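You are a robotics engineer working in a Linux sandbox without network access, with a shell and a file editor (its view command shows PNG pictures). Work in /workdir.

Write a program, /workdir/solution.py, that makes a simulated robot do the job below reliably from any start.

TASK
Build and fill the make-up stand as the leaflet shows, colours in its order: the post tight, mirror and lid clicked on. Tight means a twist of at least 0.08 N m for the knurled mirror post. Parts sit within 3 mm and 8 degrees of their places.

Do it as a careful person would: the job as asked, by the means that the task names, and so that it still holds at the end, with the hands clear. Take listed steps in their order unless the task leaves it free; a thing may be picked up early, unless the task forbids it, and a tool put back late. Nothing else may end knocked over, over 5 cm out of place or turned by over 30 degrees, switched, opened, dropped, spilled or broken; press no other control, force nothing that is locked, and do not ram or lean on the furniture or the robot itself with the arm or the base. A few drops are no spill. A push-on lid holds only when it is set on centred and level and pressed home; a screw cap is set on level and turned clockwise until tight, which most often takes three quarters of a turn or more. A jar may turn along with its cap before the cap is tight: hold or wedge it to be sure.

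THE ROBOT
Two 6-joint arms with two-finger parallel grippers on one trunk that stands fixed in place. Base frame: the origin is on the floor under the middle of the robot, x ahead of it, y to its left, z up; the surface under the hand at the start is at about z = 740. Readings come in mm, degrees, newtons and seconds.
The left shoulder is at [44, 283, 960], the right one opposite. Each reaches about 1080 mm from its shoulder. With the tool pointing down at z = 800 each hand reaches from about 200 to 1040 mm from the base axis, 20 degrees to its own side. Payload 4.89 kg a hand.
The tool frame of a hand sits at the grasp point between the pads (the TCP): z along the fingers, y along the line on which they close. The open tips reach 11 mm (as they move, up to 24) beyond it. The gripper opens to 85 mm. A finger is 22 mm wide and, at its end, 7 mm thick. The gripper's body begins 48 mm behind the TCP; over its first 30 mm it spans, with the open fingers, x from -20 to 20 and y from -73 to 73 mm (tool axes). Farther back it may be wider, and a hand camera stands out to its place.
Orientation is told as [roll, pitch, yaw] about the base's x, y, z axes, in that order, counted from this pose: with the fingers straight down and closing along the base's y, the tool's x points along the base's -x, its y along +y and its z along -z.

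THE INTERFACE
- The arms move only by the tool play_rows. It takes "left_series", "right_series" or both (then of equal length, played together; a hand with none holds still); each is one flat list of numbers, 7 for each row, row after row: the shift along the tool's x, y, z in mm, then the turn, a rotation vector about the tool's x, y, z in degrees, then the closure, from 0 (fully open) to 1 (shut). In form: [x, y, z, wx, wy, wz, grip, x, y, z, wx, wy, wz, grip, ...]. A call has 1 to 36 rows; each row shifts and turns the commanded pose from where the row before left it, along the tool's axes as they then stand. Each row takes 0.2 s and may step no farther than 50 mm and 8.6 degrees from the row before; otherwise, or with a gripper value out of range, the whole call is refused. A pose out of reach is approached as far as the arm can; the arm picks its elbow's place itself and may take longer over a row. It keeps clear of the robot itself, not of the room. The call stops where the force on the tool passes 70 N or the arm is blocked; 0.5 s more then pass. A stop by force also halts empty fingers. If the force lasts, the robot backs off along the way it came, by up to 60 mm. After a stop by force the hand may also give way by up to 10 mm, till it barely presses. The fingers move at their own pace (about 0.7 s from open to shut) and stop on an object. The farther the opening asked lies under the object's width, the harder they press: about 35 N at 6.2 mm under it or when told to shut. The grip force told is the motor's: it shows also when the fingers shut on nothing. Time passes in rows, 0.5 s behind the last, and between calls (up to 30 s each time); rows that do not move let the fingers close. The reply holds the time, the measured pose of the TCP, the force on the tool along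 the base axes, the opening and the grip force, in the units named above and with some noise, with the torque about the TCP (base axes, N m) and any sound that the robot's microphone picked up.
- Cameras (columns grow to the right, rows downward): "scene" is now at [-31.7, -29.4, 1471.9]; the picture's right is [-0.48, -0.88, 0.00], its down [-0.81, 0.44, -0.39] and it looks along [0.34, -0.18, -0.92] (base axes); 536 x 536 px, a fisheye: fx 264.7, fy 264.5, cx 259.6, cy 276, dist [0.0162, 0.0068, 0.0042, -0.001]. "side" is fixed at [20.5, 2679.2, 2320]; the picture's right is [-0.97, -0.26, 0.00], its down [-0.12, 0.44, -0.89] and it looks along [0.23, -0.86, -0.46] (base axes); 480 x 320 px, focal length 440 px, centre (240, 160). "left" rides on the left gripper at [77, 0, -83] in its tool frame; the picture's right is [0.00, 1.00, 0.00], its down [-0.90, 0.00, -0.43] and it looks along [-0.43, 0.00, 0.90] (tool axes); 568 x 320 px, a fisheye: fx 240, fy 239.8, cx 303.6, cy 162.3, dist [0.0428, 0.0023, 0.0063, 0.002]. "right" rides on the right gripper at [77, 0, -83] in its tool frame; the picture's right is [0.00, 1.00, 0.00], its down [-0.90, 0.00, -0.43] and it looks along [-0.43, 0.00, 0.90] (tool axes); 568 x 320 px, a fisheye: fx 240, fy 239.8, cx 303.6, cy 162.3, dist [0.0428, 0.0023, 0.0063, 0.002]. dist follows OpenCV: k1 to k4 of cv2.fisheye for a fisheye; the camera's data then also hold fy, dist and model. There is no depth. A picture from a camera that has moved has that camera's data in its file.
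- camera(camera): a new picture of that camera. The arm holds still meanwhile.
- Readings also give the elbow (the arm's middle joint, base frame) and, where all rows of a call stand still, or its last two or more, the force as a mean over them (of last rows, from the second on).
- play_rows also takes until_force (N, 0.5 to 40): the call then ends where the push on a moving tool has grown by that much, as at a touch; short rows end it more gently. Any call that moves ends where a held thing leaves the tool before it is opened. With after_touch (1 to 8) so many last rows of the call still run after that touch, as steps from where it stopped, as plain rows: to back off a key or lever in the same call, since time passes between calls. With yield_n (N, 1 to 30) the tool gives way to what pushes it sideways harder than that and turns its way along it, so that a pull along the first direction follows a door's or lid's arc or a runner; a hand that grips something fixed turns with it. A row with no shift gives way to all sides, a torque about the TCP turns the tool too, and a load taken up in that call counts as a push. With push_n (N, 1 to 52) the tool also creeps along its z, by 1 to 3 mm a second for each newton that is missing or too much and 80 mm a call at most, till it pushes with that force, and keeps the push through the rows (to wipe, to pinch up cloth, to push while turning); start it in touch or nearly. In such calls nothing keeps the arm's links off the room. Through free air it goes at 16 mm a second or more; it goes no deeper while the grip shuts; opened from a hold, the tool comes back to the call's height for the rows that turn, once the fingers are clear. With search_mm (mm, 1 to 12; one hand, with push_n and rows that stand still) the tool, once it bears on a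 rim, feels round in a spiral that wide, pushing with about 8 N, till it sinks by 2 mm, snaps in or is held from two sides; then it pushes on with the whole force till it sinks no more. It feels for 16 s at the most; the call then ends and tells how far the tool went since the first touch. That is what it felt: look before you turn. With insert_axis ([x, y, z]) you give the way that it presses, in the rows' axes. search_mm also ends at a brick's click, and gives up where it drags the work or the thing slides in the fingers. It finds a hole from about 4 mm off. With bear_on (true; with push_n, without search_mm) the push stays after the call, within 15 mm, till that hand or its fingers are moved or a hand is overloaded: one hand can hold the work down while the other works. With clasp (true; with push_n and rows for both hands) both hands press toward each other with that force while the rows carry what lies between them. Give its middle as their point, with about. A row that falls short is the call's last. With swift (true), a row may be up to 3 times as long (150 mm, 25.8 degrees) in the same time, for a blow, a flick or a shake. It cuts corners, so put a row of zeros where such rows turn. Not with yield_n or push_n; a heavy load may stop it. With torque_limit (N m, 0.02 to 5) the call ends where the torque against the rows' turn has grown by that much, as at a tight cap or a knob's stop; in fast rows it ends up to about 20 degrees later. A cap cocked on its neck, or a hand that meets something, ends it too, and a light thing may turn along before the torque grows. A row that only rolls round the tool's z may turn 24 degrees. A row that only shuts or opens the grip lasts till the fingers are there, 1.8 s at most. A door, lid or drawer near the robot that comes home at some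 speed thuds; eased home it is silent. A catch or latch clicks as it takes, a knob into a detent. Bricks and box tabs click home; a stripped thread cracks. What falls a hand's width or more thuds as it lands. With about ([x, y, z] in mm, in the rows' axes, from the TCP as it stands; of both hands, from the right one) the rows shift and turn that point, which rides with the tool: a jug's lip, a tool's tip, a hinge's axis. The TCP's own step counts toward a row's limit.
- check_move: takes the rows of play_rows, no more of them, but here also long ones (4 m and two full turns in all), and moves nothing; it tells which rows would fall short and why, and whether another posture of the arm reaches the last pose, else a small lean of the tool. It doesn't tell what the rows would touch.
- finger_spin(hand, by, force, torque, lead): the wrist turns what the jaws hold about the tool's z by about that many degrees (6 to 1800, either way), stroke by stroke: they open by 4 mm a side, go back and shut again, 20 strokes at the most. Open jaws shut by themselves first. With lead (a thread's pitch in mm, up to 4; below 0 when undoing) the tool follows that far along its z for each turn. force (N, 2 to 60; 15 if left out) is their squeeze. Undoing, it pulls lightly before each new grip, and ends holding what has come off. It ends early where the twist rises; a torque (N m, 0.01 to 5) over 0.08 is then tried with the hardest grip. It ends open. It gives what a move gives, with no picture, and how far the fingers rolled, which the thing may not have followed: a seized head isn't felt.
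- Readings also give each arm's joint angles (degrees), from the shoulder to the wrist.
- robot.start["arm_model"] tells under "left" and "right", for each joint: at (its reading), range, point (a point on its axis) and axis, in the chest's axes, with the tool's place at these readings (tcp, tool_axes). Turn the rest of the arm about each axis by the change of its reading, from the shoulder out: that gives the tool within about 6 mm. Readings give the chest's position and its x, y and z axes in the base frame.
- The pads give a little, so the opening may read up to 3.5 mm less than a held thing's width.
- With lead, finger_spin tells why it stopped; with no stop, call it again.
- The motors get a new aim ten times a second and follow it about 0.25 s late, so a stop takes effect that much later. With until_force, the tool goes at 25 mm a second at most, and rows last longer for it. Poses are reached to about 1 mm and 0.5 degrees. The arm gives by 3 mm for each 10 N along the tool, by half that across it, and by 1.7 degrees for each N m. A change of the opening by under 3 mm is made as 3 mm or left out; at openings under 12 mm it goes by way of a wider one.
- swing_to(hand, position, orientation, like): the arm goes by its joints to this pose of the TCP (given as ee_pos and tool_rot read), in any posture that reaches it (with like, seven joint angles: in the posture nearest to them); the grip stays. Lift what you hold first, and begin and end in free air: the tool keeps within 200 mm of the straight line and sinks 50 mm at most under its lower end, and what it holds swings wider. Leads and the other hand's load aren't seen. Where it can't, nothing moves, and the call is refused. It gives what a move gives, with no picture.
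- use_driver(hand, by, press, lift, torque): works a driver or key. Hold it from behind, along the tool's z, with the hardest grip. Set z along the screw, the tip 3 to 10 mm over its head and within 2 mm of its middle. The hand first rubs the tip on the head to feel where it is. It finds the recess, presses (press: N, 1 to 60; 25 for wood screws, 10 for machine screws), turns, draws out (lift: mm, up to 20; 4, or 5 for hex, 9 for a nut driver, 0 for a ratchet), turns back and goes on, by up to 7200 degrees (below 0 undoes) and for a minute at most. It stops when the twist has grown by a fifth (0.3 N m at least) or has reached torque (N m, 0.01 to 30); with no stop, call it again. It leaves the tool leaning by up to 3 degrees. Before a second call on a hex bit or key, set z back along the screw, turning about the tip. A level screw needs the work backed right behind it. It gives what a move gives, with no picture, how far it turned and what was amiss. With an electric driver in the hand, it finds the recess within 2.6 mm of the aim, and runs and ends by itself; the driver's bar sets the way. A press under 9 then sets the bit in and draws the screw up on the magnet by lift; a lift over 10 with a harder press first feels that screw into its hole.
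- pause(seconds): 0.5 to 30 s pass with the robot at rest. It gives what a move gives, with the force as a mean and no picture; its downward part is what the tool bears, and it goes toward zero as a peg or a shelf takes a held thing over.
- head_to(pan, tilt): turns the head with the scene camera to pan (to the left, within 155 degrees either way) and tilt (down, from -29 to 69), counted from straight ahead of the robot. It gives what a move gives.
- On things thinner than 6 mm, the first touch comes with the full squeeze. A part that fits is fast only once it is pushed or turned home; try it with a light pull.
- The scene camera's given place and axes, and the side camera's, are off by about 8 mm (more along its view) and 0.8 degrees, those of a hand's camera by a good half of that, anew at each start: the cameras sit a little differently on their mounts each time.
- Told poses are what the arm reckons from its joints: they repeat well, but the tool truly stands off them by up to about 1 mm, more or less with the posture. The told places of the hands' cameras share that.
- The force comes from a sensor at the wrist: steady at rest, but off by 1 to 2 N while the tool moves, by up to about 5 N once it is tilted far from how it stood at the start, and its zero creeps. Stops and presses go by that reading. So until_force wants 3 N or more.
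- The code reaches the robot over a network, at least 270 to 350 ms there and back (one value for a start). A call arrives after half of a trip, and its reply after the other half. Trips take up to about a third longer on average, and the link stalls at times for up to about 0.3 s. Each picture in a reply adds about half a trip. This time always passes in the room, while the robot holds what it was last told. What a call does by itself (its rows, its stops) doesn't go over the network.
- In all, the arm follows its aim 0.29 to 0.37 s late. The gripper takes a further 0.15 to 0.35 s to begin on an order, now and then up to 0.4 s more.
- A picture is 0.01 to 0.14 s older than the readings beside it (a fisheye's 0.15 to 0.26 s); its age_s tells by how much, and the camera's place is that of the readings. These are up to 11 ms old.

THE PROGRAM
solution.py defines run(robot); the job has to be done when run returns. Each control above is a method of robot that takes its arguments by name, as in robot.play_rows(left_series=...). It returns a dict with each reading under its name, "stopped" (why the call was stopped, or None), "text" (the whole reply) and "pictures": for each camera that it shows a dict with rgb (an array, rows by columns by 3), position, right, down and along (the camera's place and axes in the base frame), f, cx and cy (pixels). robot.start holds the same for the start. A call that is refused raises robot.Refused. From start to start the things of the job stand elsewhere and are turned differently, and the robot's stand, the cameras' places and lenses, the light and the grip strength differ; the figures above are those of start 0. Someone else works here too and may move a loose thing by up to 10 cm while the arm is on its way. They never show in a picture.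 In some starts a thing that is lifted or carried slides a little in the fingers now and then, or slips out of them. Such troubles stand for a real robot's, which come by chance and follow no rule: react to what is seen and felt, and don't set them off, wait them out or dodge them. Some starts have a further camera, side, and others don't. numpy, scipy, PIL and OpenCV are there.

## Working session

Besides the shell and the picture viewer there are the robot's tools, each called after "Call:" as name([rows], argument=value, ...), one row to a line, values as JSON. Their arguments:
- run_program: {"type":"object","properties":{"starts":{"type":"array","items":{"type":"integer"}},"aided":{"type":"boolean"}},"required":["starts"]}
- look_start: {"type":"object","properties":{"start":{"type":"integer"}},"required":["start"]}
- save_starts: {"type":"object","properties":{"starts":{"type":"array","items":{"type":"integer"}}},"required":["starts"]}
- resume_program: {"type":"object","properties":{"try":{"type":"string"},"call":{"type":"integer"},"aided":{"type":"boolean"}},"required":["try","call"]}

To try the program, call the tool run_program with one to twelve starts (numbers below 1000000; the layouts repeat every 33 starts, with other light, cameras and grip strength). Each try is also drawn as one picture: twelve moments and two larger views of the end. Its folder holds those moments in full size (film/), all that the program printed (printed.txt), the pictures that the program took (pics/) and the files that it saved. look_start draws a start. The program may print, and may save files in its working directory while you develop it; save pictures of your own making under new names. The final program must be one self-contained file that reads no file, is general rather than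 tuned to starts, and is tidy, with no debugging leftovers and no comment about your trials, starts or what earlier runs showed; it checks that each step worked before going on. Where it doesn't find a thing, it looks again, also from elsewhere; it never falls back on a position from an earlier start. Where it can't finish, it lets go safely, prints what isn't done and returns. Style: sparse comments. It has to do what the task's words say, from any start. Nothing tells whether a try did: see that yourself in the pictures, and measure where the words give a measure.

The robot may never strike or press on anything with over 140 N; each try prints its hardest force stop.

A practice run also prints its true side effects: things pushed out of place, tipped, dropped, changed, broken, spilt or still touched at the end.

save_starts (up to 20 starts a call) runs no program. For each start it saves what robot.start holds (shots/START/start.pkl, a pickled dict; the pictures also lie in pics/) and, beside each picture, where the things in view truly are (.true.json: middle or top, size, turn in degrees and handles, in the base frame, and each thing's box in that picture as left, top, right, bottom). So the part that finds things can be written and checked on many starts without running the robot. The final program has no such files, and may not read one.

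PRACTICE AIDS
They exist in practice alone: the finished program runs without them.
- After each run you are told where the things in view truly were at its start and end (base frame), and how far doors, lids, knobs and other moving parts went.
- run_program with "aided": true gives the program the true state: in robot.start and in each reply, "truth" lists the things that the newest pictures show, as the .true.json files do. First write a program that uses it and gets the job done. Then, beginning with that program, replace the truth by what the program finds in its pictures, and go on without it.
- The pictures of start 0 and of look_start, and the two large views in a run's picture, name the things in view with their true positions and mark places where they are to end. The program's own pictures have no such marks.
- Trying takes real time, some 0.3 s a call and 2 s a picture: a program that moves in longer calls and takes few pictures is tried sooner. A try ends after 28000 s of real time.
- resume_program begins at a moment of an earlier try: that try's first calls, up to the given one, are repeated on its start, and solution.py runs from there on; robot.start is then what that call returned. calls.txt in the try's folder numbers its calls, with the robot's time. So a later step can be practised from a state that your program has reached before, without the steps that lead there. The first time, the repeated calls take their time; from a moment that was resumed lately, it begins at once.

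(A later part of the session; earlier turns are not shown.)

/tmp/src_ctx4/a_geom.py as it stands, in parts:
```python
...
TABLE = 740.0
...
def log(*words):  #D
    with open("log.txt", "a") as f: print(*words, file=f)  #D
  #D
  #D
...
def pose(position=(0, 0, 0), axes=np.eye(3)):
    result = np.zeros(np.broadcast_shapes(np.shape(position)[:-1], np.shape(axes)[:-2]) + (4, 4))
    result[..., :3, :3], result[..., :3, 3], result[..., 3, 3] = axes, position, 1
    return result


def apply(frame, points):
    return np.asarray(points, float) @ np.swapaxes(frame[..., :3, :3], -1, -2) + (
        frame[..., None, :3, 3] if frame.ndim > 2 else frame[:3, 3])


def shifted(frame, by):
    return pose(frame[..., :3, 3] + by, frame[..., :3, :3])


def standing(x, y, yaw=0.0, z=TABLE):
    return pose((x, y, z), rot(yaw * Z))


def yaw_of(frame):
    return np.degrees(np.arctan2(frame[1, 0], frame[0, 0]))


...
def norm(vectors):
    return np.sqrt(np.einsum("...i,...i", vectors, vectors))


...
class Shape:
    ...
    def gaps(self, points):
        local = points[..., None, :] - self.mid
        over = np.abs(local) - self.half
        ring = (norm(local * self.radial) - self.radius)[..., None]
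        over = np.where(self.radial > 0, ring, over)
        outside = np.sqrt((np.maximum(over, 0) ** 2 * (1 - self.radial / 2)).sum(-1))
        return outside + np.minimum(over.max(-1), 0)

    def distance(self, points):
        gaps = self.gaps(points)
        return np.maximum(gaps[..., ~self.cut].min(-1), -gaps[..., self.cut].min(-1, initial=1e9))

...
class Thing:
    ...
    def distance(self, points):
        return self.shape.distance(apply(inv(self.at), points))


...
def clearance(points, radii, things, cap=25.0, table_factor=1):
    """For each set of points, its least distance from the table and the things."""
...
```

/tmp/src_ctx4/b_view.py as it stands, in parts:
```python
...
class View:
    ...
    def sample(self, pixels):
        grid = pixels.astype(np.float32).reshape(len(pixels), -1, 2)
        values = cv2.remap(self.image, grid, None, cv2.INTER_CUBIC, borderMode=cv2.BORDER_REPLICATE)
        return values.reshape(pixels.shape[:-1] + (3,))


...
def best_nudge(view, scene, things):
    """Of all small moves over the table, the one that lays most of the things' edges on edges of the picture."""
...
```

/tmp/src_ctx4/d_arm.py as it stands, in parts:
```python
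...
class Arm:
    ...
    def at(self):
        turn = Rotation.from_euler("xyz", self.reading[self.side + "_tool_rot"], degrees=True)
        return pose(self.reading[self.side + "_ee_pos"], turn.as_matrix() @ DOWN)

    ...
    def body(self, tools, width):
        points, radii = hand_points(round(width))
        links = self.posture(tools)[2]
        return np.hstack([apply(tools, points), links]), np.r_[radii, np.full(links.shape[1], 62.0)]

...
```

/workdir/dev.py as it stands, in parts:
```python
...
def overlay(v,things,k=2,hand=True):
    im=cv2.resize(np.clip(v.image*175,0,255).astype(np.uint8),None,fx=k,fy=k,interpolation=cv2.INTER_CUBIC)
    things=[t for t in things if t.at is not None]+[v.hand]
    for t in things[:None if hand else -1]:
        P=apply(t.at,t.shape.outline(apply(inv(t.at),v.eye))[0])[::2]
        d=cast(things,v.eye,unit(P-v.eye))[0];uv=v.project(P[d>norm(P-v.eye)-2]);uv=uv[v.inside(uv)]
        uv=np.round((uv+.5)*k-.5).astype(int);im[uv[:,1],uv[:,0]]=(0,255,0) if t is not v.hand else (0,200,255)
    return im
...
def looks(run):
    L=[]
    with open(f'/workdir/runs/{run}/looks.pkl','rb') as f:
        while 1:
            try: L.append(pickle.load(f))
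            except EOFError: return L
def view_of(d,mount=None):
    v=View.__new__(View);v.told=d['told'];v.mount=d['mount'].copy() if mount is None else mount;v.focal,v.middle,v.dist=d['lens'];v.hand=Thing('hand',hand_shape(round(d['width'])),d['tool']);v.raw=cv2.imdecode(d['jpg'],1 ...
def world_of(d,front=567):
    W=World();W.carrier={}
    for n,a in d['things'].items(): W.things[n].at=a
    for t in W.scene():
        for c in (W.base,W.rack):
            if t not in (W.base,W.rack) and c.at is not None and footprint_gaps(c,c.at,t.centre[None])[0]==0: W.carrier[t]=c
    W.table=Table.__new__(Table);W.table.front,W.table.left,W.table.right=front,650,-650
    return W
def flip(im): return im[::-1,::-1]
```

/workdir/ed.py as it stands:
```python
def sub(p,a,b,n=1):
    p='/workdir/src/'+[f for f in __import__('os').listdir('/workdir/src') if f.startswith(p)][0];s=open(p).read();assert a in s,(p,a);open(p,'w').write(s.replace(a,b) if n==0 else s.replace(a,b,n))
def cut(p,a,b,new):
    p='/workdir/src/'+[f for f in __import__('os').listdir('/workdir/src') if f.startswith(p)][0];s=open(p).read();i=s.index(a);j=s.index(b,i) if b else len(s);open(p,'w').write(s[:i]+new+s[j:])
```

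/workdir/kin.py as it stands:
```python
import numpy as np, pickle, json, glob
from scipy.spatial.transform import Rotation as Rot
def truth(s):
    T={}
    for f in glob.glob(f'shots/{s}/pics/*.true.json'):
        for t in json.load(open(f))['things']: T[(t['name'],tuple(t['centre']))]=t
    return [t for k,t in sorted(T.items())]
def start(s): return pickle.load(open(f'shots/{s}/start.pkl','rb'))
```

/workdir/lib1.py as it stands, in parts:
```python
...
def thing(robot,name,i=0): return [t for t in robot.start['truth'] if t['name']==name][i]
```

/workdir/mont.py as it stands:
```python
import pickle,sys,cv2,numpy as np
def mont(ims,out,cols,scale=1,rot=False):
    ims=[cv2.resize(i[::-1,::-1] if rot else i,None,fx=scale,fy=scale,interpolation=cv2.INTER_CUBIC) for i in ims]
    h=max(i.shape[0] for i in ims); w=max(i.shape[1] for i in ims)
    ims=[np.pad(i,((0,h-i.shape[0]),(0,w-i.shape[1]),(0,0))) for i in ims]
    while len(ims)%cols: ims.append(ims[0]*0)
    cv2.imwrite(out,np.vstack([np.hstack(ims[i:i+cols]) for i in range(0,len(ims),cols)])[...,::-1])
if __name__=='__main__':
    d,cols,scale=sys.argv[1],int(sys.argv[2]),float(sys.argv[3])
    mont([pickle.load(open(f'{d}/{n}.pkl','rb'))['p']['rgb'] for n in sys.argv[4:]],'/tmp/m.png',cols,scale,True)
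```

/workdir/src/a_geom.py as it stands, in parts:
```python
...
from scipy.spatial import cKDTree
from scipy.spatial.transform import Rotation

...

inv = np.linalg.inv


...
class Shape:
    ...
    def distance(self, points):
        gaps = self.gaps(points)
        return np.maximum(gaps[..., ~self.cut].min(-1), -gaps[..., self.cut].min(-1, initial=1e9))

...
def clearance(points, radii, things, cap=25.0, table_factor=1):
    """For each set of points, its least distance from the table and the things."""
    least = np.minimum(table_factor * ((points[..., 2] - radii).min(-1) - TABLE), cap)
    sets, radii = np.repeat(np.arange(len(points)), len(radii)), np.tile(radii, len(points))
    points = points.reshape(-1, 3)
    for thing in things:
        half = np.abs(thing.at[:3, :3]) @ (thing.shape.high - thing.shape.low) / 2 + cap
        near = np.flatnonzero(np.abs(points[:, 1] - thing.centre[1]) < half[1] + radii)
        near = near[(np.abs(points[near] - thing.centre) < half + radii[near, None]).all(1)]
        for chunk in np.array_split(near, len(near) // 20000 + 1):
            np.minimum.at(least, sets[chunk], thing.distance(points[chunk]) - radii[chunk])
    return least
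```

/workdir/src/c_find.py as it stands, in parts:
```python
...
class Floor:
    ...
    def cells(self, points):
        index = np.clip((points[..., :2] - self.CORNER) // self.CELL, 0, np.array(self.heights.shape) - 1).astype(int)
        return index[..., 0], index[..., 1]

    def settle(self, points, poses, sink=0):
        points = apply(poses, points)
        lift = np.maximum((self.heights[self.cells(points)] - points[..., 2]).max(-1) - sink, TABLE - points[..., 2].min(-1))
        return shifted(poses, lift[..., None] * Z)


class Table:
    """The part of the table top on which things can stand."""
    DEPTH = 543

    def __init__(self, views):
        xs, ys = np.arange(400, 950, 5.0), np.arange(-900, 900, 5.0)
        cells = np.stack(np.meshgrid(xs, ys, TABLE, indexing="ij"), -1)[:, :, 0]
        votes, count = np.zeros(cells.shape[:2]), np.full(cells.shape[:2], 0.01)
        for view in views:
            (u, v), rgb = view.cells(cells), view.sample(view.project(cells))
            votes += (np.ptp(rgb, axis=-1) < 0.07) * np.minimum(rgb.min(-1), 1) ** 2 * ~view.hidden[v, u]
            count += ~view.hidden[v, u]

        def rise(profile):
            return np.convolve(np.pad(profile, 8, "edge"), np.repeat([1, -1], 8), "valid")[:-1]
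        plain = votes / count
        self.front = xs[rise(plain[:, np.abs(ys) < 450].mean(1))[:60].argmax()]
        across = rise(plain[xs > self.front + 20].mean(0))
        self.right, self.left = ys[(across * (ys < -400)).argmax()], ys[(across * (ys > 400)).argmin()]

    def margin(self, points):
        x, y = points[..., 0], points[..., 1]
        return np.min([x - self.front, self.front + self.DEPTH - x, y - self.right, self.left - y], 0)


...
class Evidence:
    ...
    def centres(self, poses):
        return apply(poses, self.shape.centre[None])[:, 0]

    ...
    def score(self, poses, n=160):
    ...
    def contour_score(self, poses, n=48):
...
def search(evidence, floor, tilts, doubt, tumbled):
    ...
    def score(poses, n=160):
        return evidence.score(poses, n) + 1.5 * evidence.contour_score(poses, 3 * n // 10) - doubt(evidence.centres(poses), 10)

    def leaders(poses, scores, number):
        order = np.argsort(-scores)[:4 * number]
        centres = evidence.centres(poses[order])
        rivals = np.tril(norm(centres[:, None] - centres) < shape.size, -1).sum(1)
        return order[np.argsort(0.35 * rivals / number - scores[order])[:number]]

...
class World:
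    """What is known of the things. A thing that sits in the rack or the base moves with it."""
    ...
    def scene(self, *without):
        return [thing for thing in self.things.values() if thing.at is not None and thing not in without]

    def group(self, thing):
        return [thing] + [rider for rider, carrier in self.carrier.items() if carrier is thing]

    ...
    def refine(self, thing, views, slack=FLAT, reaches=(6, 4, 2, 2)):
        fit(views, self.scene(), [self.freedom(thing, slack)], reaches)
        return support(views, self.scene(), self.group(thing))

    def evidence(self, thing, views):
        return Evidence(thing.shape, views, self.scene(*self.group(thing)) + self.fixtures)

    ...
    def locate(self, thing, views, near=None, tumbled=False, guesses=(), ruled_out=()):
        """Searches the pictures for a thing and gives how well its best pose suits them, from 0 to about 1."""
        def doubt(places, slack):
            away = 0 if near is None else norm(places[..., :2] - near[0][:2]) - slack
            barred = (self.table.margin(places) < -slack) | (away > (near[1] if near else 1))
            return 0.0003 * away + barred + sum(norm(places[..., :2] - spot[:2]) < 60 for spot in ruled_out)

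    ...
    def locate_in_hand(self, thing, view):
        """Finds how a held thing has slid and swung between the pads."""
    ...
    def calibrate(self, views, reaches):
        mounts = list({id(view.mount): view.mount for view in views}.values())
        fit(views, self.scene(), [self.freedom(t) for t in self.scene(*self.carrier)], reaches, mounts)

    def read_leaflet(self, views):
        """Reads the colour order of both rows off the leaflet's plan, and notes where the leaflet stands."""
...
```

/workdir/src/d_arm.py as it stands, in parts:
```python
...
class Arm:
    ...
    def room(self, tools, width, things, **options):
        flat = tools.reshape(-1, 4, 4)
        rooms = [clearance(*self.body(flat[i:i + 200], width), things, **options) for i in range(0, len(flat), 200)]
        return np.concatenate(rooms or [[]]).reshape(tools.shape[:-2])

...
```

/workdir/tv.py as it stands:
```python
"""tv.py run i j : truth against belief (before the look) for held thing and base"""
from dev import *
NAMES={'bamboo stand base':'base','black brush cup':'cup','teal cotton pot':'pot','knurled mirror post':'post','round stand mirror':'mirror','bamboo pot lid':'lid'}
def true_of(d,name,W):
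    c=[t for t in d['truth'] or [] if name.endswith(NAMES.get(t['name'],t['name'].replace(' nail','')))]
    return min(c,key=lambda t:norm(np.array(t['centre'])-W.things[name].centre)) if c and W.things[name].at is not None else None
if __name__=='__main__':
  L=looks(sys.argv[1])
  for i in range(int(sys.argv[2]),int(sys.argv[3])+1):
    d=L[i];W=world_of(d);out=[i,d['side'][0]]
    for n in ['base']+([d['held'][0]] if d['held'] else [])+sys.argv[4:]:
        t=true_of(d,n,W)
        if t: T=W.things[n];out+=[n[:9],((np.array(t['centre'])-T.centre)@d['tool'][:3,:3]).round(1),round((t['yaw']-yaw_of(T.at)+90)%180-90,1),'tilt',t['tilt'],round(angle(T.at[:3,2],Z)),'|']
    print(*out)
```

```bash
cd /workdir; cat runs/022_start138/printed.txt | tail -20 | cut -c1-200; tail -5 runs/022_start138/log.txt | cut -c1-200; tail -3 runs/022_start138/calls.txt; python dr.py 022 2>&1 | cut -c1-220
```

```text
   right 350.7 [ 760.2 -240.4  774.3] [-0.6  0.6  1.4] 3.9 []
  lowered [-0.57 -0.22 -1.53]
  look 28 right 360.5 [ 760.9 -255.1  929.4]
  look 29 right 366.4 [ 745.9 -243.   930. ]
  look 30 right 372.4 [ 753.9 -226.3  930.5]
127 371.2 s play_rows
128 372.4 s play_rows
129 372.7 s camera
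022_start125
   D long 4 15 L66 k16 0.83 887 275 763 0 p !it_was p !it_was p h p !it_was p !it_was p h !it_was*2 !the_frame p
   S second short L476 k91 1.05 858 316 750 90 !be_taken p !it_was p !it_was p !be_taken p !short_divider p !short_divider p h p
022_start126
   D mirror 10 27 L558 k115 0.57 1092 355 777 53 p !no_support p !it_was !be_taken*8 FAIL
   - L984 k182 !it_was p
   D red lipstick 3 22 L1301 k245 -0.13 761 -4 749 89 !be_found*3 FAIL
022_start127
   D long 21 26 L73 k18 0.85 811 -44 763 93 !be_taken*8 FAIL
   - L466 k72 !it_was p*2
   D red polish 15 23 L829 k138 0.85 795 -165 768 90 p !go_in*2 p
   D red polish 8 9 L934 k158 0.92 782 -84 767 90 !be_taken*5 FAIL
   - L1141 k196 !go_in*2 p !go_in*2
   D orange polish 6 10 L1228 k214 0.96 613 -10 754 90 p !go_in
   D orange polish 0 1 L1274 k223 1.04 815 -82 775 99 !met_something p*3 !go_in FAIL
   D orange polish 5 11 L1355 k238 p !go_in*2 p !go_in
   D pink polish 0 1 L1449 k256 1.16 820 -110 778 90 p*2 !go_in*2 p
   D pink polish 6 11 L1552 k279 1.08 746 -28 772 48 p !go_in FAIL
022_start128
   S long L73 k18 0.91 864 372 750 90 p*4 h p
   S long L267 k51 1.15 761 -441 752 0 p
   - L881 k178 !it_was p
   D pink polish 5 33 L887 k180 -0.02 811 105 790 0 !be_found*3 FAIL
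   D red lipstick 25 40 L1078 k261 0.7 895 -126 750 91 p !it_was p*2
022_start129
   D long 18 19 L72 k18 0.96 841 49 763 88 !be_taken*8 FAIL
   D cup 20 35 L653 k117 0.04 567 -83 790 158 !be_found*2 FAIL
   - L1177 k204 !click_on p*2 !it_was p
   - L1409 k254 !go_in
   D orange lipstick 18 25 L1491 k272 0.96 1049  77 750 90 !be_taken*8 FAIL
022_start130
   S long L182 k33 1.2 845 -361 754 179 p !it_was p !it_was p !long_divider p h p
   - L585 k114 !the_frame p h p*3
   D post 5 10 L675 k138 1.0 748 249 752 98 p !met_something p*3
   - L766 k157 !it_was p !it_was p
   S red lipstick L1205 k236 1.14 728 -379 750 90 p
022_start131
   - L292 k57 !go_in
   D pot 28 37 L673 k128 -0.25 658 41 782 180 !be_found*3 FAIL
   D red polish 26 27 L973 k204 0.87 828 52 790 0 !met_something p
   D purple polish 28 33 L1066 k224 0.91 719 78 790 0 !met_something p
022_start138
022_start139
   D first short 0 28 L129 k29 0.6 876 275 759 1 p !it_was p !the_frame p
   - L331 k70 !it_was p !it_was p !it_was p !it_was p !it_was p !it_was p !it_was p !it_was FAIL
   - L684 k127 !the_lid p
   D lid 8 16 L708 k138 1.31 933 -188 752 0 p !click_on p
   D lid 0 1 L766 k148 1.02 905 -121 817 1 p !click_on p !click_on p !click_on p !click_on p !click_on FAIL
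   D pink polish 5 8 L1079 k188 1.01 866 -45 772 111 !met_something p*2 !clear_way !polish_down p*3
   - L1292 k224 !it_was p
   - L1324 k235 !it_was p
022_start142
   - L333 k70 !it_was p !it_was p
   D cup 6 13 L585 k116 1.0 727 142 764 90 p*2 !it_was p
   D pink polish 13 28 L1005 k189 0.91 937 -25 754 90 !met_something p*2 !clear_way p
   D purple lipstick 16 23 L1217 k239 0.04 873 175 758 90 !be_found*3 FAIL
022_start143
   S first short L142 k32 0.63 745 265 762 1 p
   - L227 k49 !go_in
   S second short L255 k57 1.2 635 61 752 0 p
   S mirror L502 k116 0.83 699 51 768 84 p h p
   D lid 5 12 L758 k159 1.26 884 -135 752 0 p !be_found !met_something p FAIL
   S orange polish L1091 k226 0.98 665 -481 754 90 p
   D pink polish 34 37 L1138 k237 1.01 798 -52 792 20 !met_something p
   D purple polish 15 17 L1188 k248 0.94 798 -79 790 0 !met_something p
022_start155
   S post L181 k52 1.11 689 -7 752 98 p*3
   D mirror 22 23 L258 k69 0.88 885 -53 868 1 p !no_support p !it_was p h
   D cup 0 19 L409 k91 1.19 624 -150 764 90 p*2 !it_was p*3
   S lid L540 k116 1.35 845 -439 752 1 p
   - L747 k162 !it_was p
   S red lipstick L753 k164 1.12 789 -435 775 0 p
```

```bash
cd /workdir; ls -la runs/022_start138/; cat > /tmp/q.py <<'E'
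import sys,resource; sys.path.insert(0,'/workdir')
from dev import *
def mem(): return resource.getrusage(resource.RUSAGE_SELF).ru_maxrss//1024
L=looks('022_start138');print(len(L),mem())
W=world_of(L[-1]);V=[view_of(d) for d in L[-3:]]
t=W.things['long divider'];print(t.at)
t0=time.time()
for c in W.base,W.rack: print(W.refine(c,V),mem())
for k in range(2):
    t.at=None
    print(W.locate(t,V,(np.array([760,-240,755.]),300),True,[standing(760,-240)]),mem(),time.time()-t0)
E
python /tmp/q.py 2>&1 | grep -v rate | tail -12 | cut -c1-200; free -m; nproc
```

```text
total 3784
drwxr-xr-x  4 agent agent    4096 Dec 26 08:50 .
drwxr-xr-x 82 agent agent    4096 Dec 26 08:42 ..
-rw-r--r--  1 agent agent    2600 Jan  1  1970 calls.txt
drwxr-xr-x  2 agent agent    4096 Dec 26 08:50 film
-rw-r--r--  1 agent agent 1171872 Jan  1  1970 film.png
-rw-r--r--  1 agent agent    5735 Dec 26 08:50 log.txt
-rw-r--r--  1 agent agent 2547037 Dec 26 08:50 looks.pkl
drwxr-xr-x  2 agent agent    4096 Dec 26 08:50 pics
-rw-r--r--  1 agent agent       0 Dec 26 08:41 printed.txt
-rw-r--r--  1 agent agent  117154 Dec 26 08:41 solution.py
31 88
None
0.5754757437205442 101
0.6507758930820546 101
  notch [0.77 0.71]
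locate long divider 1.15 (array([ 761., -240.,  753.]), 0)
1.145420055923719 560 8.777802467346191
  notch [0.77 0.71]
locate long divider 1.15 (array([ 761., -240.,  753.]), 0)
1.145420055923719 582 14.730541944503784
               total        used        free      shared  buff/cache   available
Mem:            3984         352        3230          13         638        3631
Swap:              0           0           0
2
```

View /workdir/runs/022_start138/film.png

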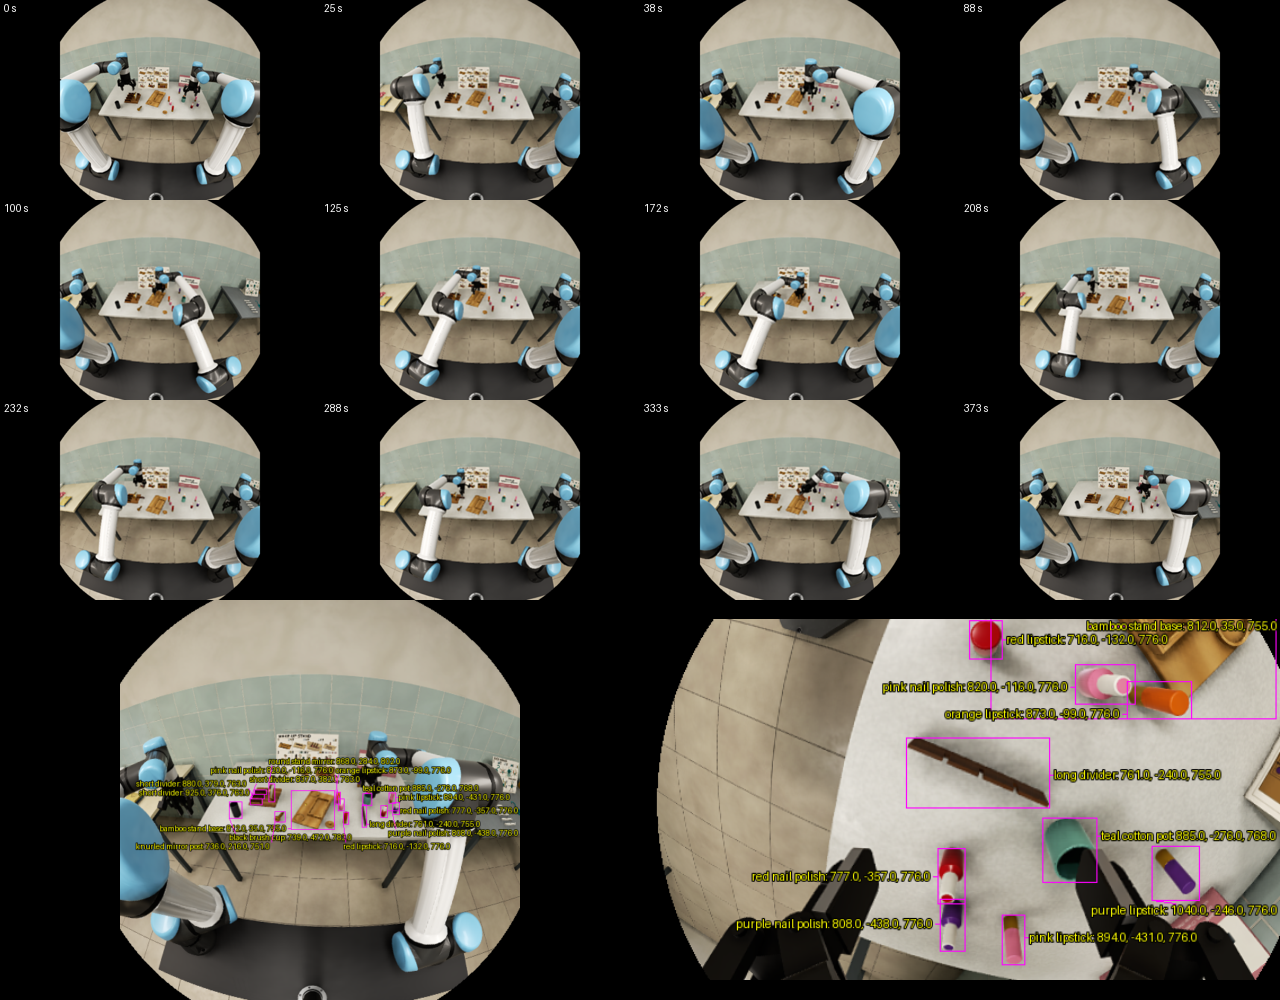

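```bash
cd /workdir; cat > /tmp/mem.py <<'E'
import sys,resource,tracemalloc; sys.path.insert(0,'/workdir')
import dev
from dev import *
dev.log=lambda *a:None
tracemalloc.start()
def peak(name,f):
    tracemalloc.reset_peak();b=tracemalloc.get_traced_memory()[0];t=time.time();r=f();c,p=tracemalloc.get_traced_memory();print(name,'peak',(p-b)>>20,'kept',(c-b)>>20,'t',round(time.time()-t,1));return r
L=looks('022_start138')
V=[view_of(d) for d in L[:8]];W=World();W.table=peak('table',lambda:Table(V))
for t in (W.base,W.rack): peak(t.name,lambda:W.locate(t,V));peak('cal',lambda:W.calibrate(V,(8,5,3,2)))
for n in ('cup','post','red polish'): peak(n,lambda:W.locate(W.things[n],V))
peak('leaflet',lambda:W.read_leaflet(V))
W=world_of(L[-1]);V3=[view_of(d) for d in L[-3:]]
for n in ('long divider','cup','mirror'):
    t=W.things[n];b=t.at;t.at=None;peak('tumbled '+n,lambda:W.locate(t,V3,(np.array([760,-240,755.]),300),True));t.at=b
t=W.things['cup'];b=t.at;t.at=None;peak('tumbled survey',lambda:W.locate(t,V,None,True));t.at=b
W=world_of(L[10]);v=view_of(L[10]);peak('nudge',lambda:best_nudge(v,W.scene(),[W.base]))
W=world_of(L[15]);v=view_of(L[15]);peak('nudge rack',lambda:best_nudge(v,W.scene(),W.group(W.rack)))
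for d in L:
    if d['held']: W=world_of(d)
L=looks('021_start124');d=[d for d in L if d['held'] and d['held'][0]=='mirror'][0];W=world_of(d);t=W.things['mirror'];t.taken_from=d['held'][1]
peak('in hand',lambda:W.locate_in_hand(t,view_of(d)))
print(resource.getrusage(resource.RUSAGE_SELF).ru_maxrss//1024)
E
python /tmp/mem.py 2>&1 | tail -20 | cut -c1-200
```

```text
table peak 62 kept 18 t 1.0
base peak 169 kept 70 t 11.5
cal peak 2 kept 0 t 0.4
rack peak 92 kept 4 t 18.7
cal peak 4 kept -1 t 2.7
cup peak 91 kept 2 t 3.5
post peak 90 kept 1 t 3.5
red polish peak 92 kept 1 t 3.9
leaflet peak 23 kept 0 t 0.4
tumbled long divider peak 413 kept 39 t 10.6
tumbled cup peak 373 kept 0 t 5.8
tumbled mirror peak 381 kept 2 t 8.7
tumbled survey peak 412 kept 0 t 10.9
nudge peak 46 kept 2 t 0.1
nudge rack peak 9 kept 2 t 0.1
in hand peak 65 kept 0 t 2.0
716
```

```bash
cd /workdir; cat > /tmp/e.py <<'E'
import sys; sys.path.insert(0,'/workdir')
from ed import *
sub('a','''inv = np.linalg.inv
''','''def batched(function, values, size):
    """Applies a function to an array a part at a time, which keeps the memory in use small."""
    return np.concatenate([function(values[i:i + size]) for i in range(0, len(values), size)] or [[]])


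inv = np.linalg.inv
''')
cut('c','    def settle(self','\n\nclass Table','''    def lift(self, points, poses):
        """How far each pose has to rise to rest on the table, and to rest on what stands on it."""
        points = apply(poses, points)
        return np.c_[TABLE - points[..., 2].min(1), (self.heights[self.cells(points)] - points[..., 2]).max(1)]

    def settle(self, points, poses, sink=0):
        table, things = batched(lambda part: self.lift(points, part), poses, 400).T
        return shifted(poses, np.maximum(table, things - sink)[:, None] * Z)
''')
sub('c','''        return evidence.score(poses, n) + 1.5 * evidence.contour_score(poses, 3 * n // 10) - doubt(evidence.centres(poses), 10)''',
'''        fits = batched(lambda part: evidence.score(part, n) + 1.5 * evidence.contour_score(part, 3 * n // 10), poses, 800)
        return fits - doubt(evidence.centres(poses), 10)''')
sub('c','''        rivals = np.tril(norm(centres[:, None] - centres) < shape.size, -1).sum(1)''','''        rivals = np.tril(cdist(centres, centres) < shape.size, -1).sum(1)''')
sub('a','from scipy.spatial.transform','from scipy.spatial.distance import cdist\nfrom scipy.spatial.transform')
sub('d','''        flat = tools.reshape(-1, 4, 4)
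        rooms = [clearance(*self.body(flat[i:i + 200], width), things, **options) for i in range(0, len(flat), 200)]
        return np.concatenate(rooms or [[]]).reshape(tools.shape[:-2])''','''        rooms = batched(lambda part: clearance(*self.body(part, width), things, **options), tools.reshape(-1, 4, 4), 200)
        return rooms.reshape(tools.shape[:-2])''')
sub('a','''        for chunk in np.array_split(near, len(near) // 20000 + 1):
            np.minimum.at(least, sets[chunk], thing.distance(points[chunk]) - radii[chunk])''','''        np.minimum.at(least, sets[near], thing.distance(points[near]) - radii[near])''')
sub('a','''        gaps = self.gaps(points)
        return np.maximum(gaps[..., ~self.cut].min(-1), -gaps[..., self.cut].min(-1, initial=1e9))''','''        def nearest(gaps):
            return np.maximum(gaps[:, ~self.cut].min(1), -gaps[:, self.cut].min(1, initial=1e9))
        return batched(lambda part: nearest(self.gaps(part)), points.reshape(-1, 3), 10000).reshape(points.shape[:-1])''')
E
python /tmp/e.py; python /tmp/mem.py 2>&1 | tail -20 | cut -c1-200
```

```text
table peak 62 kept 18 t 0.7
base peak 169 kept 70 t 10.2
cal peak 2 kept -1 t 0.5
rack peak 84 kept 4 t 17.9
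cal peak 4 kept 0 t 2.3
cup peak 83 kept 2 t 3.1
post peak 82 kept 1 t 3.6
red polish peak 89 kept 1 t 3.9
leaflet peak 23 kept 0 t 0.5
tumbled long divider peak 147 kept 39 t 9.5
tumbled cup peak 107 kept 0 t 5.2
tumbled mirror peak 115 kept 2 t 8.1
tumbled survey peak 146 kept 0 t 10.0
nudge peak 46 kept 2 t 0.1
nudge rack peak 9 kept 2 t 0.1
in hand peak 65 kept 0 t 1.8
406
```

```bash
cd /workdir; cat > /tmp/f.sh <<'E'
f() { awk -v a=$2 -v n=$3 'NR>=a && !/^   rate|mouth|settle|resync/ {print; if(++c>=n) exit}' runs/${R:-022}_start$1/log.txt | sed "s/; the commanded pose.*//; s/\['stopped in row//; s/(.* hand): //; s/  */ /g" | cut -c1-135; echo; }
E
. /tmp/f.sh; f 139 318 40; f 125 66 60
```

```text
 notch [0.55 0.53]
 seated second short divider 0.55 0.38 [-0.24 0.09 -0.6 ] 0.4
pick third short divider left 4.4 tilt 0 yaw -70 [785.38 256.64 786.17]
 look 69 left 1033.9 [784.3 256.4 893.1]
 track rack 0.52 [-2.27 -0.3 0. ]
 look 70 left 1040.0 [785.2 256.2 820.6]
 track rack 0.37 [ 1.04 -0.07 0. ]
locate rack 0.75 (array([867., 224., 749.]), 0)
TROUBLE the third short divider is not where it was
pick third short divider left 4.3 tilt 0 yaw 20 [835.9 140.78 786.17]
 look 71 left 1052.4 [835.7 140.3 893.6]
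 track rack 0.17 [ 5.73 -14.83 0. ]
locate rack 0.87 (array([868., 224., 749.]), 0)
TROUBLE the third short divider is not where it was
pick third short divider left 4.4 tilt 0 yaw -70 [784.31 255.87 786.17]
 look 72 left 1064.8 [784.2 255. 893.8]
 track rack 0.44 [0.34 0.35 0. ]
locate rack 0.77 (array([868., 225., 750.]), 0)
 look 73 left 1072.2 [783.3 254.7 821. ]
 track rack 0.42 [-1.62 -0.47 0. ]
locate rack 0.76 (array([868., 225., 749.]), 0)
TROUBLE the third short divider is not where it was
pick third short divider left 4.3 tilt 0 yaw 20 [836.01 140.9 786.17]
 look 74 left 1084.8 [835.2 140.7 893.3]
 track rack 0.23 [ 0.35 -0.5 -0. ]
locate rack 0.86 (array([868., 224., 749.]), 0)
TROUBLE the third short divider is not where it was
pick third short divider left 4.4 tilt 0 yaw -70 [784.44 255.63 786.17]
 look 75 left 1097.2 [783.5 255. 893.6]
 track rack 0.49 [-0.26 0.34 0. ]
 look 76 left 1103.3 [783.5 254.7 820.4]
 track rack 0.38 [ 0.42 0.09 -0. ]
locate rack 0.78 (array([868., 224., 750.]), 0)
TROUBLE the third short divider is not where it was
pick third short divider left 4.3 tilt 0 yaw 20 [836.15 140.8 786.17]
 look 77 left 1117.3 [835.1 139.9 893.5]
 track rack 0.23 [ 0.23 -0.52 -0. ]
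locate rack 0.87 (array([868., 224., 749.]), 0)
TROUBLE the third short divider is not where it was
pick third short divider left 4.4 tilt 0 yaw -70 [784.59 256. 786.17]

DROP long divider 4 15 182.8 [881. 216. 824.]
TROUBLE the long divider was dropped
 look 16 left 188.1 [875.1 201.9 929.9]
 look 17 left 193.9 [866.9 219.5 930.2]
 look 18 left 199.6 [882. 231.3 930.6]
 notch [0.44 0.42]
locate long divider 0.83 (array([887., 275., 763.]), 0)
 look 19 left 215.6 [882.2 261.4 872.7]
 look 20 left 221.4 [871.9 278. 872.2]
 look 21 left 227.2 [886.8 290.8 872.4]
 notch [0.54 0.56]
locate long divider 1.0 (array([887., 275., 763.]), 180)
pick long divider left 6.0 tilt 30 yaw -107 [867.26 209.52 783.87]
 look 22 left 242.8 [867.4 209.7 819.3]
 track long divider 0.3 [-0.03 0.27 0. ]
locate long divider 0.64 (array([887., 274., 755.]), 180)
 notch [0.34 0.33]
TROUBLE the long divider is not where it was
pick long divider left 6.0 tilt 30 yaw -106 [868.01 207.97 775.87]
 look 23 left 252.3 [868.2 208.1 811.3]
 track long divider 0.36 [ 2.63 7.31 -0. ]
locate long divider 0.64 (array([889., 281., 755.]), 180)
 notch [0.36 0.33]
TROUBLE the long divider is not where it was
pick long divider left 6.0 tilt 30 yaw -106 [870.43 215.34 775.87]
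 look 24 left 261.1 [871.1 215.7 811.5]
 track long divider 0.33 [-2.68 -8.02 -0. ]
locate long divider 0.66 (array([889., 281., 755.]), 180)
 notch [0.33 0.3 ]
 gripped 4.1 [ 0.73 0.6 -0.43] [ 0.4 0. -0.5]
handover [ 0.34 -0.86 -0.38] [-0.44 0.81 -0.38]
 look 25 right 283.6 [ 712.9 -58.3 1016.7]
 held out 0.79 [-2.31 2.79 -0.35] [1.95 1.16 0.15]
 gripped 4.1 [0.15 0.35 0.16] [0.9 2.4 1.2]
place long divider right 2.2 yaw 0 [ 940. -480. 740.]
 look 26 right 312.1 [ 936.2 -480. 796.5]
 look 27 right 315.9 [ 936.2 -480.1 779.9]
 right 320.5 [ 935.8 -480.5 777.1] [-0.1 0.2 2.6] 4.1 []
 lowered [-1.04 0.35 -4.53]
 look 28 right 329.7 [ 936.7 -494.3 929.2]
 look 29 right 335.4 [ 925.6 -478.6 929.2]
 look 30 right 341.2 [ 938.6 -464.7 929.8]
 notch [0.8 0.73]
locate long divider 1.26 (array([ 933., -481., 755.]), 180)
 look 31 right 354.5 [ 930.4 -495. 863.3]
 look 32 right 360.2 [ 919.2 -478.9 863.4]
 look 33 right 366.0 [ 932.5 -464.6 863.8]
 notch [0.86 0.75]
locate long divider 1.3 (array([ 933., -480., 755.]), 180)
knocked red lipstick -0.22063890015584625
locate red lipstick 1.2 (array([ 824., -396., 775.]), 0)
pick long divider right 5.7 tilt 30 yaw 0 [ 984.66 -480.4 775.87]
 look 34 right 382.9 [ 984.8 -480.2 810.5]
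 track long divider 0.79 [-8.91 -0.43 -0. ]
 notch [0.79 0.76]
TROUBLE the long divider is not where it was
pick long divider right 5.7 tilt 30 yaw 0 [ 975.75 -480.56 775.87]
 look 35 right 391.8 [ 975.9 -480.2 810.4]
 track long divider 0.92 [-12.8 0.48 0. ]
 notch [0.92 0.9 ]
```

```bash
cd /workdir; cat sh.py | cut -c1-250; for i in 33 34 35 36 37; do python tv.py 022_start125 $i $i "long divider" 2>&1 | cut -c1-200; done; cat > /tmp/q.py <<'E'
import sys; sys.path.insert(0,'/workdir')
from dev import *
ims=[]
for r,i in (('125',22),('125',34),('139',70),('139',71)):
    d=looks('022_start'+r)[i];W=world_of(d);v=view_of(d);ims.append(flip(overlay(v,W.scene(),hand=False))[100:,150:950])
cv2.imwrite('/tmp/m.png',np.vstack([np.hstack(ims[:2]),np.hstack(ims[2:])])[...,::-1])
E
python /tmp/q.py
```

```text
"""sh.py run cols k x0 x1 y0 y1 idx... : crops of looks with overlays (negative idx = no overlay)"""
from dev import *
L=looks(sys.argv[1]);cols,k,x0,x1,y0,y1=map(int,sys.argv[2:8]);ims=[]
for i in sys.argv[8:]:
    d=L[abs(int(i))];v=view_of(d);W=world_of(d)
    im=overlay(v,[] if i[0]=='-' else W.scene(),k,False)
    ims.append(flip(im[y0*k:y1*k,x0*k:x1*k]))
mont(ims,'/tmp/m.png',cols)
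33 r base [-59.5 -18.7  -0.2] 1.1 tilt 0 0 | long divi [-0.5  0.5 -0. ] 0.2 tilt 180 180 |
34 r base [ 10.2 -61.2  -5.8] 1.1 tilt 0 0 | long divi [-0.7 -0.8  0.4] 0.2 tilt 180 180 |
35 r base [ 10.7 -61.1  -6.1] 1.1 tilt 0 0 | long divi [-8.4 -0.4  4.8] -0.1 tilt 180 180 |
36 r base [ 10.3 -61.2  -5.9] 1.1 tilt 0 0 | long divi [-19.5  -0.7  11.2] 0.3 tilt 180 180 |
37 l base [-14.  -36.5  48.5] 1.1 tilt 0 0 | long divi [19.6 -0.2  5.8] -0.3 tilt 83 83 |
```

View /tmp/m.png

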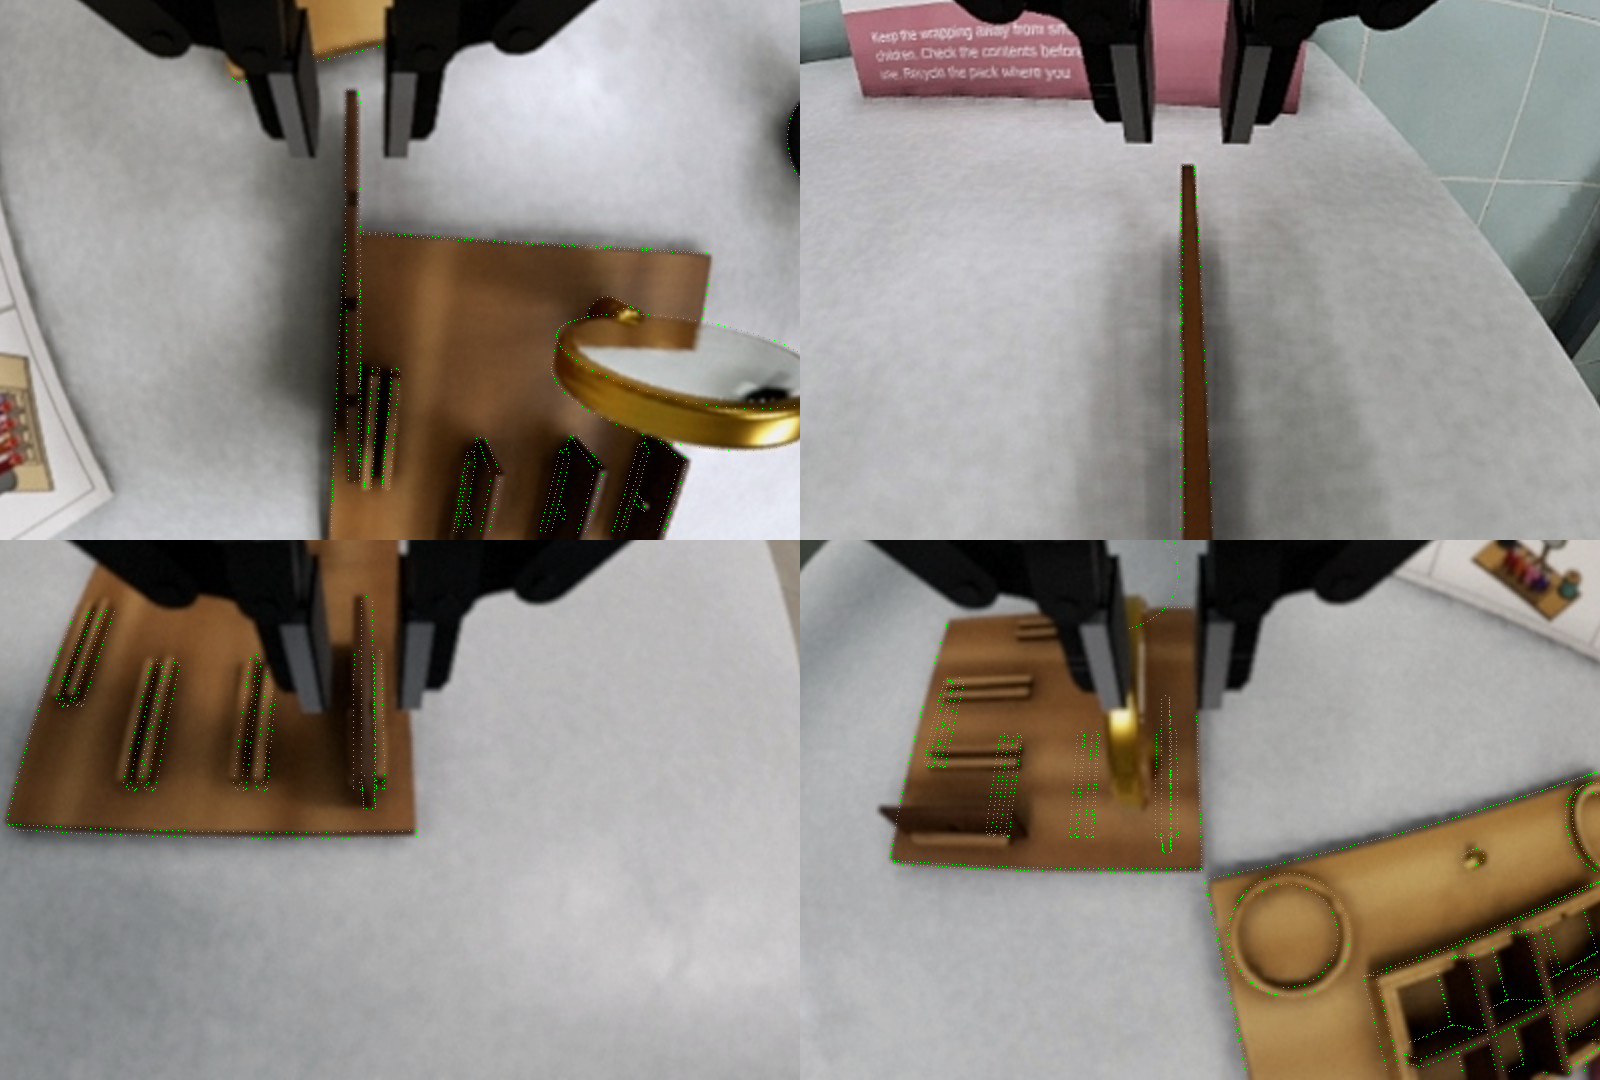

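```bash
cd /workdir; cat > mktrack.py <<'E'
"""collects close views that were used for tracking, with the belief checked against the truth"""
from tv import *
import re,random
random.seed(1);C=[];moves=[]
for dn in sorted(glob.glob('runs/02[12]_*')):
    L=looks(dn[5:]);lines=open(dn+'/log.txt').read().split('\n');look=None;mine=[]
    for l in lines:
        if l.startswith('  look'): look=int(l.split()[1])
        m=re.match(r'  track ([a-z ]+) ([\d.]+) ',l)
        if m and look>14:
            d=L[look];W=world_of(d);n=m[1];ref=n if n!='rack' else next((k for k,v in d['carriers'].items() if v=='rack' and 'divider' in k),None)
            if ref is None or W.things[ref].at is None: continue
            t=true_of(d,ref,W)
            if t is None: continue
            e=norm((np.array(t['centre'])-W.things[ref].centre)[:2])
            if e<4: mine.append((dn[5:],look,n,float(m[2]),{k:v for k,v in d.items() if k!='truth'}))
            elif e>15: moves.append((dn[10:],look,n,round(e),round((t['yaw']-yaw_of(W.things[ref].at)+90)%180-90),m[2]))
    C+=mine
for k in ('base','rack','divider','post','cup','pot','lid','polish','lipstick','mirror'):
    r=[c[3] for c in C if c[2].endswith(k)]
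    if r: print(k,len(r),np.percentile(r,(0,2,10,50,90)).round(2))
print(moves)
out=[]
for k,n in (('base',50),('rack',50),('divider',30),('post',10),('cup',10),('pot',10),('lid',10),('polish',10),('lipstick',10),('mirror',6)):
    r=sorted([c for c in C if c[2].endswith(k)],key=lambda c:c[3]);out+=r[:n//4]+random.sample(r[n//4:],min(len(r[n//4:]),n-n//4))
pickle.dump(out,open('tcases.pkl','wb'));print(len(out))
E
python mktrack.py 2>&1 | cut -c1-1500
```

```text
base 1124 [0.37 0.43 0.53 0.63 0.72]
rack 178 [0.37 0.38 0.42 0.54 0.62]
divider 56 [0.3  0.36 0.49 0.77 0.92]
post 67 [0.4  0.46 0.52 0.58 0.64]
cup 39 [0.58 0.59 0.67 0.77 0.86]
pot 35 [0.43 0.43 0.46 0.52 0.58]
polish 120 [0.45 0.47 0.55 0.64 0.7 ]
lipstick 76 [0.33 0.62 0.64 0.76 0.84]
[('tart114', 61, 'pot', 51, -10, '0.06'), ('tart125', 36, 'long divider', 22, 0, '0.76'), ('tart125', 38, 'base', 62, 1, '0.41'), ('tart125', 103, 'rack', 21, -5, '0.39'), ('tart125', 104, 'second short divider', 15, -3, '0.6'), ('tart128', 267, 'red lipstick', 66, 20, '0.03'), ('tart130', 40, 'long divider', 18, 0, '0.52'), ('tart130', 41, 'long divider', 33, 0, '0.49'), ('tart139', 36, 'first short divider', 15, 1, '0.38'), ('tart139', 71, 'rack', 111, -90, '0.17'), ('tart139', 74, 'rack', 111, -90, '0.23'), ('tart139', 77, 'rack', 111, -90, '0.23'), ('tart139', 80, 'rack', 111, -90, '0.23'), ('tart142', 71, 'rack', 124, 89, '0.25')]
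180
```

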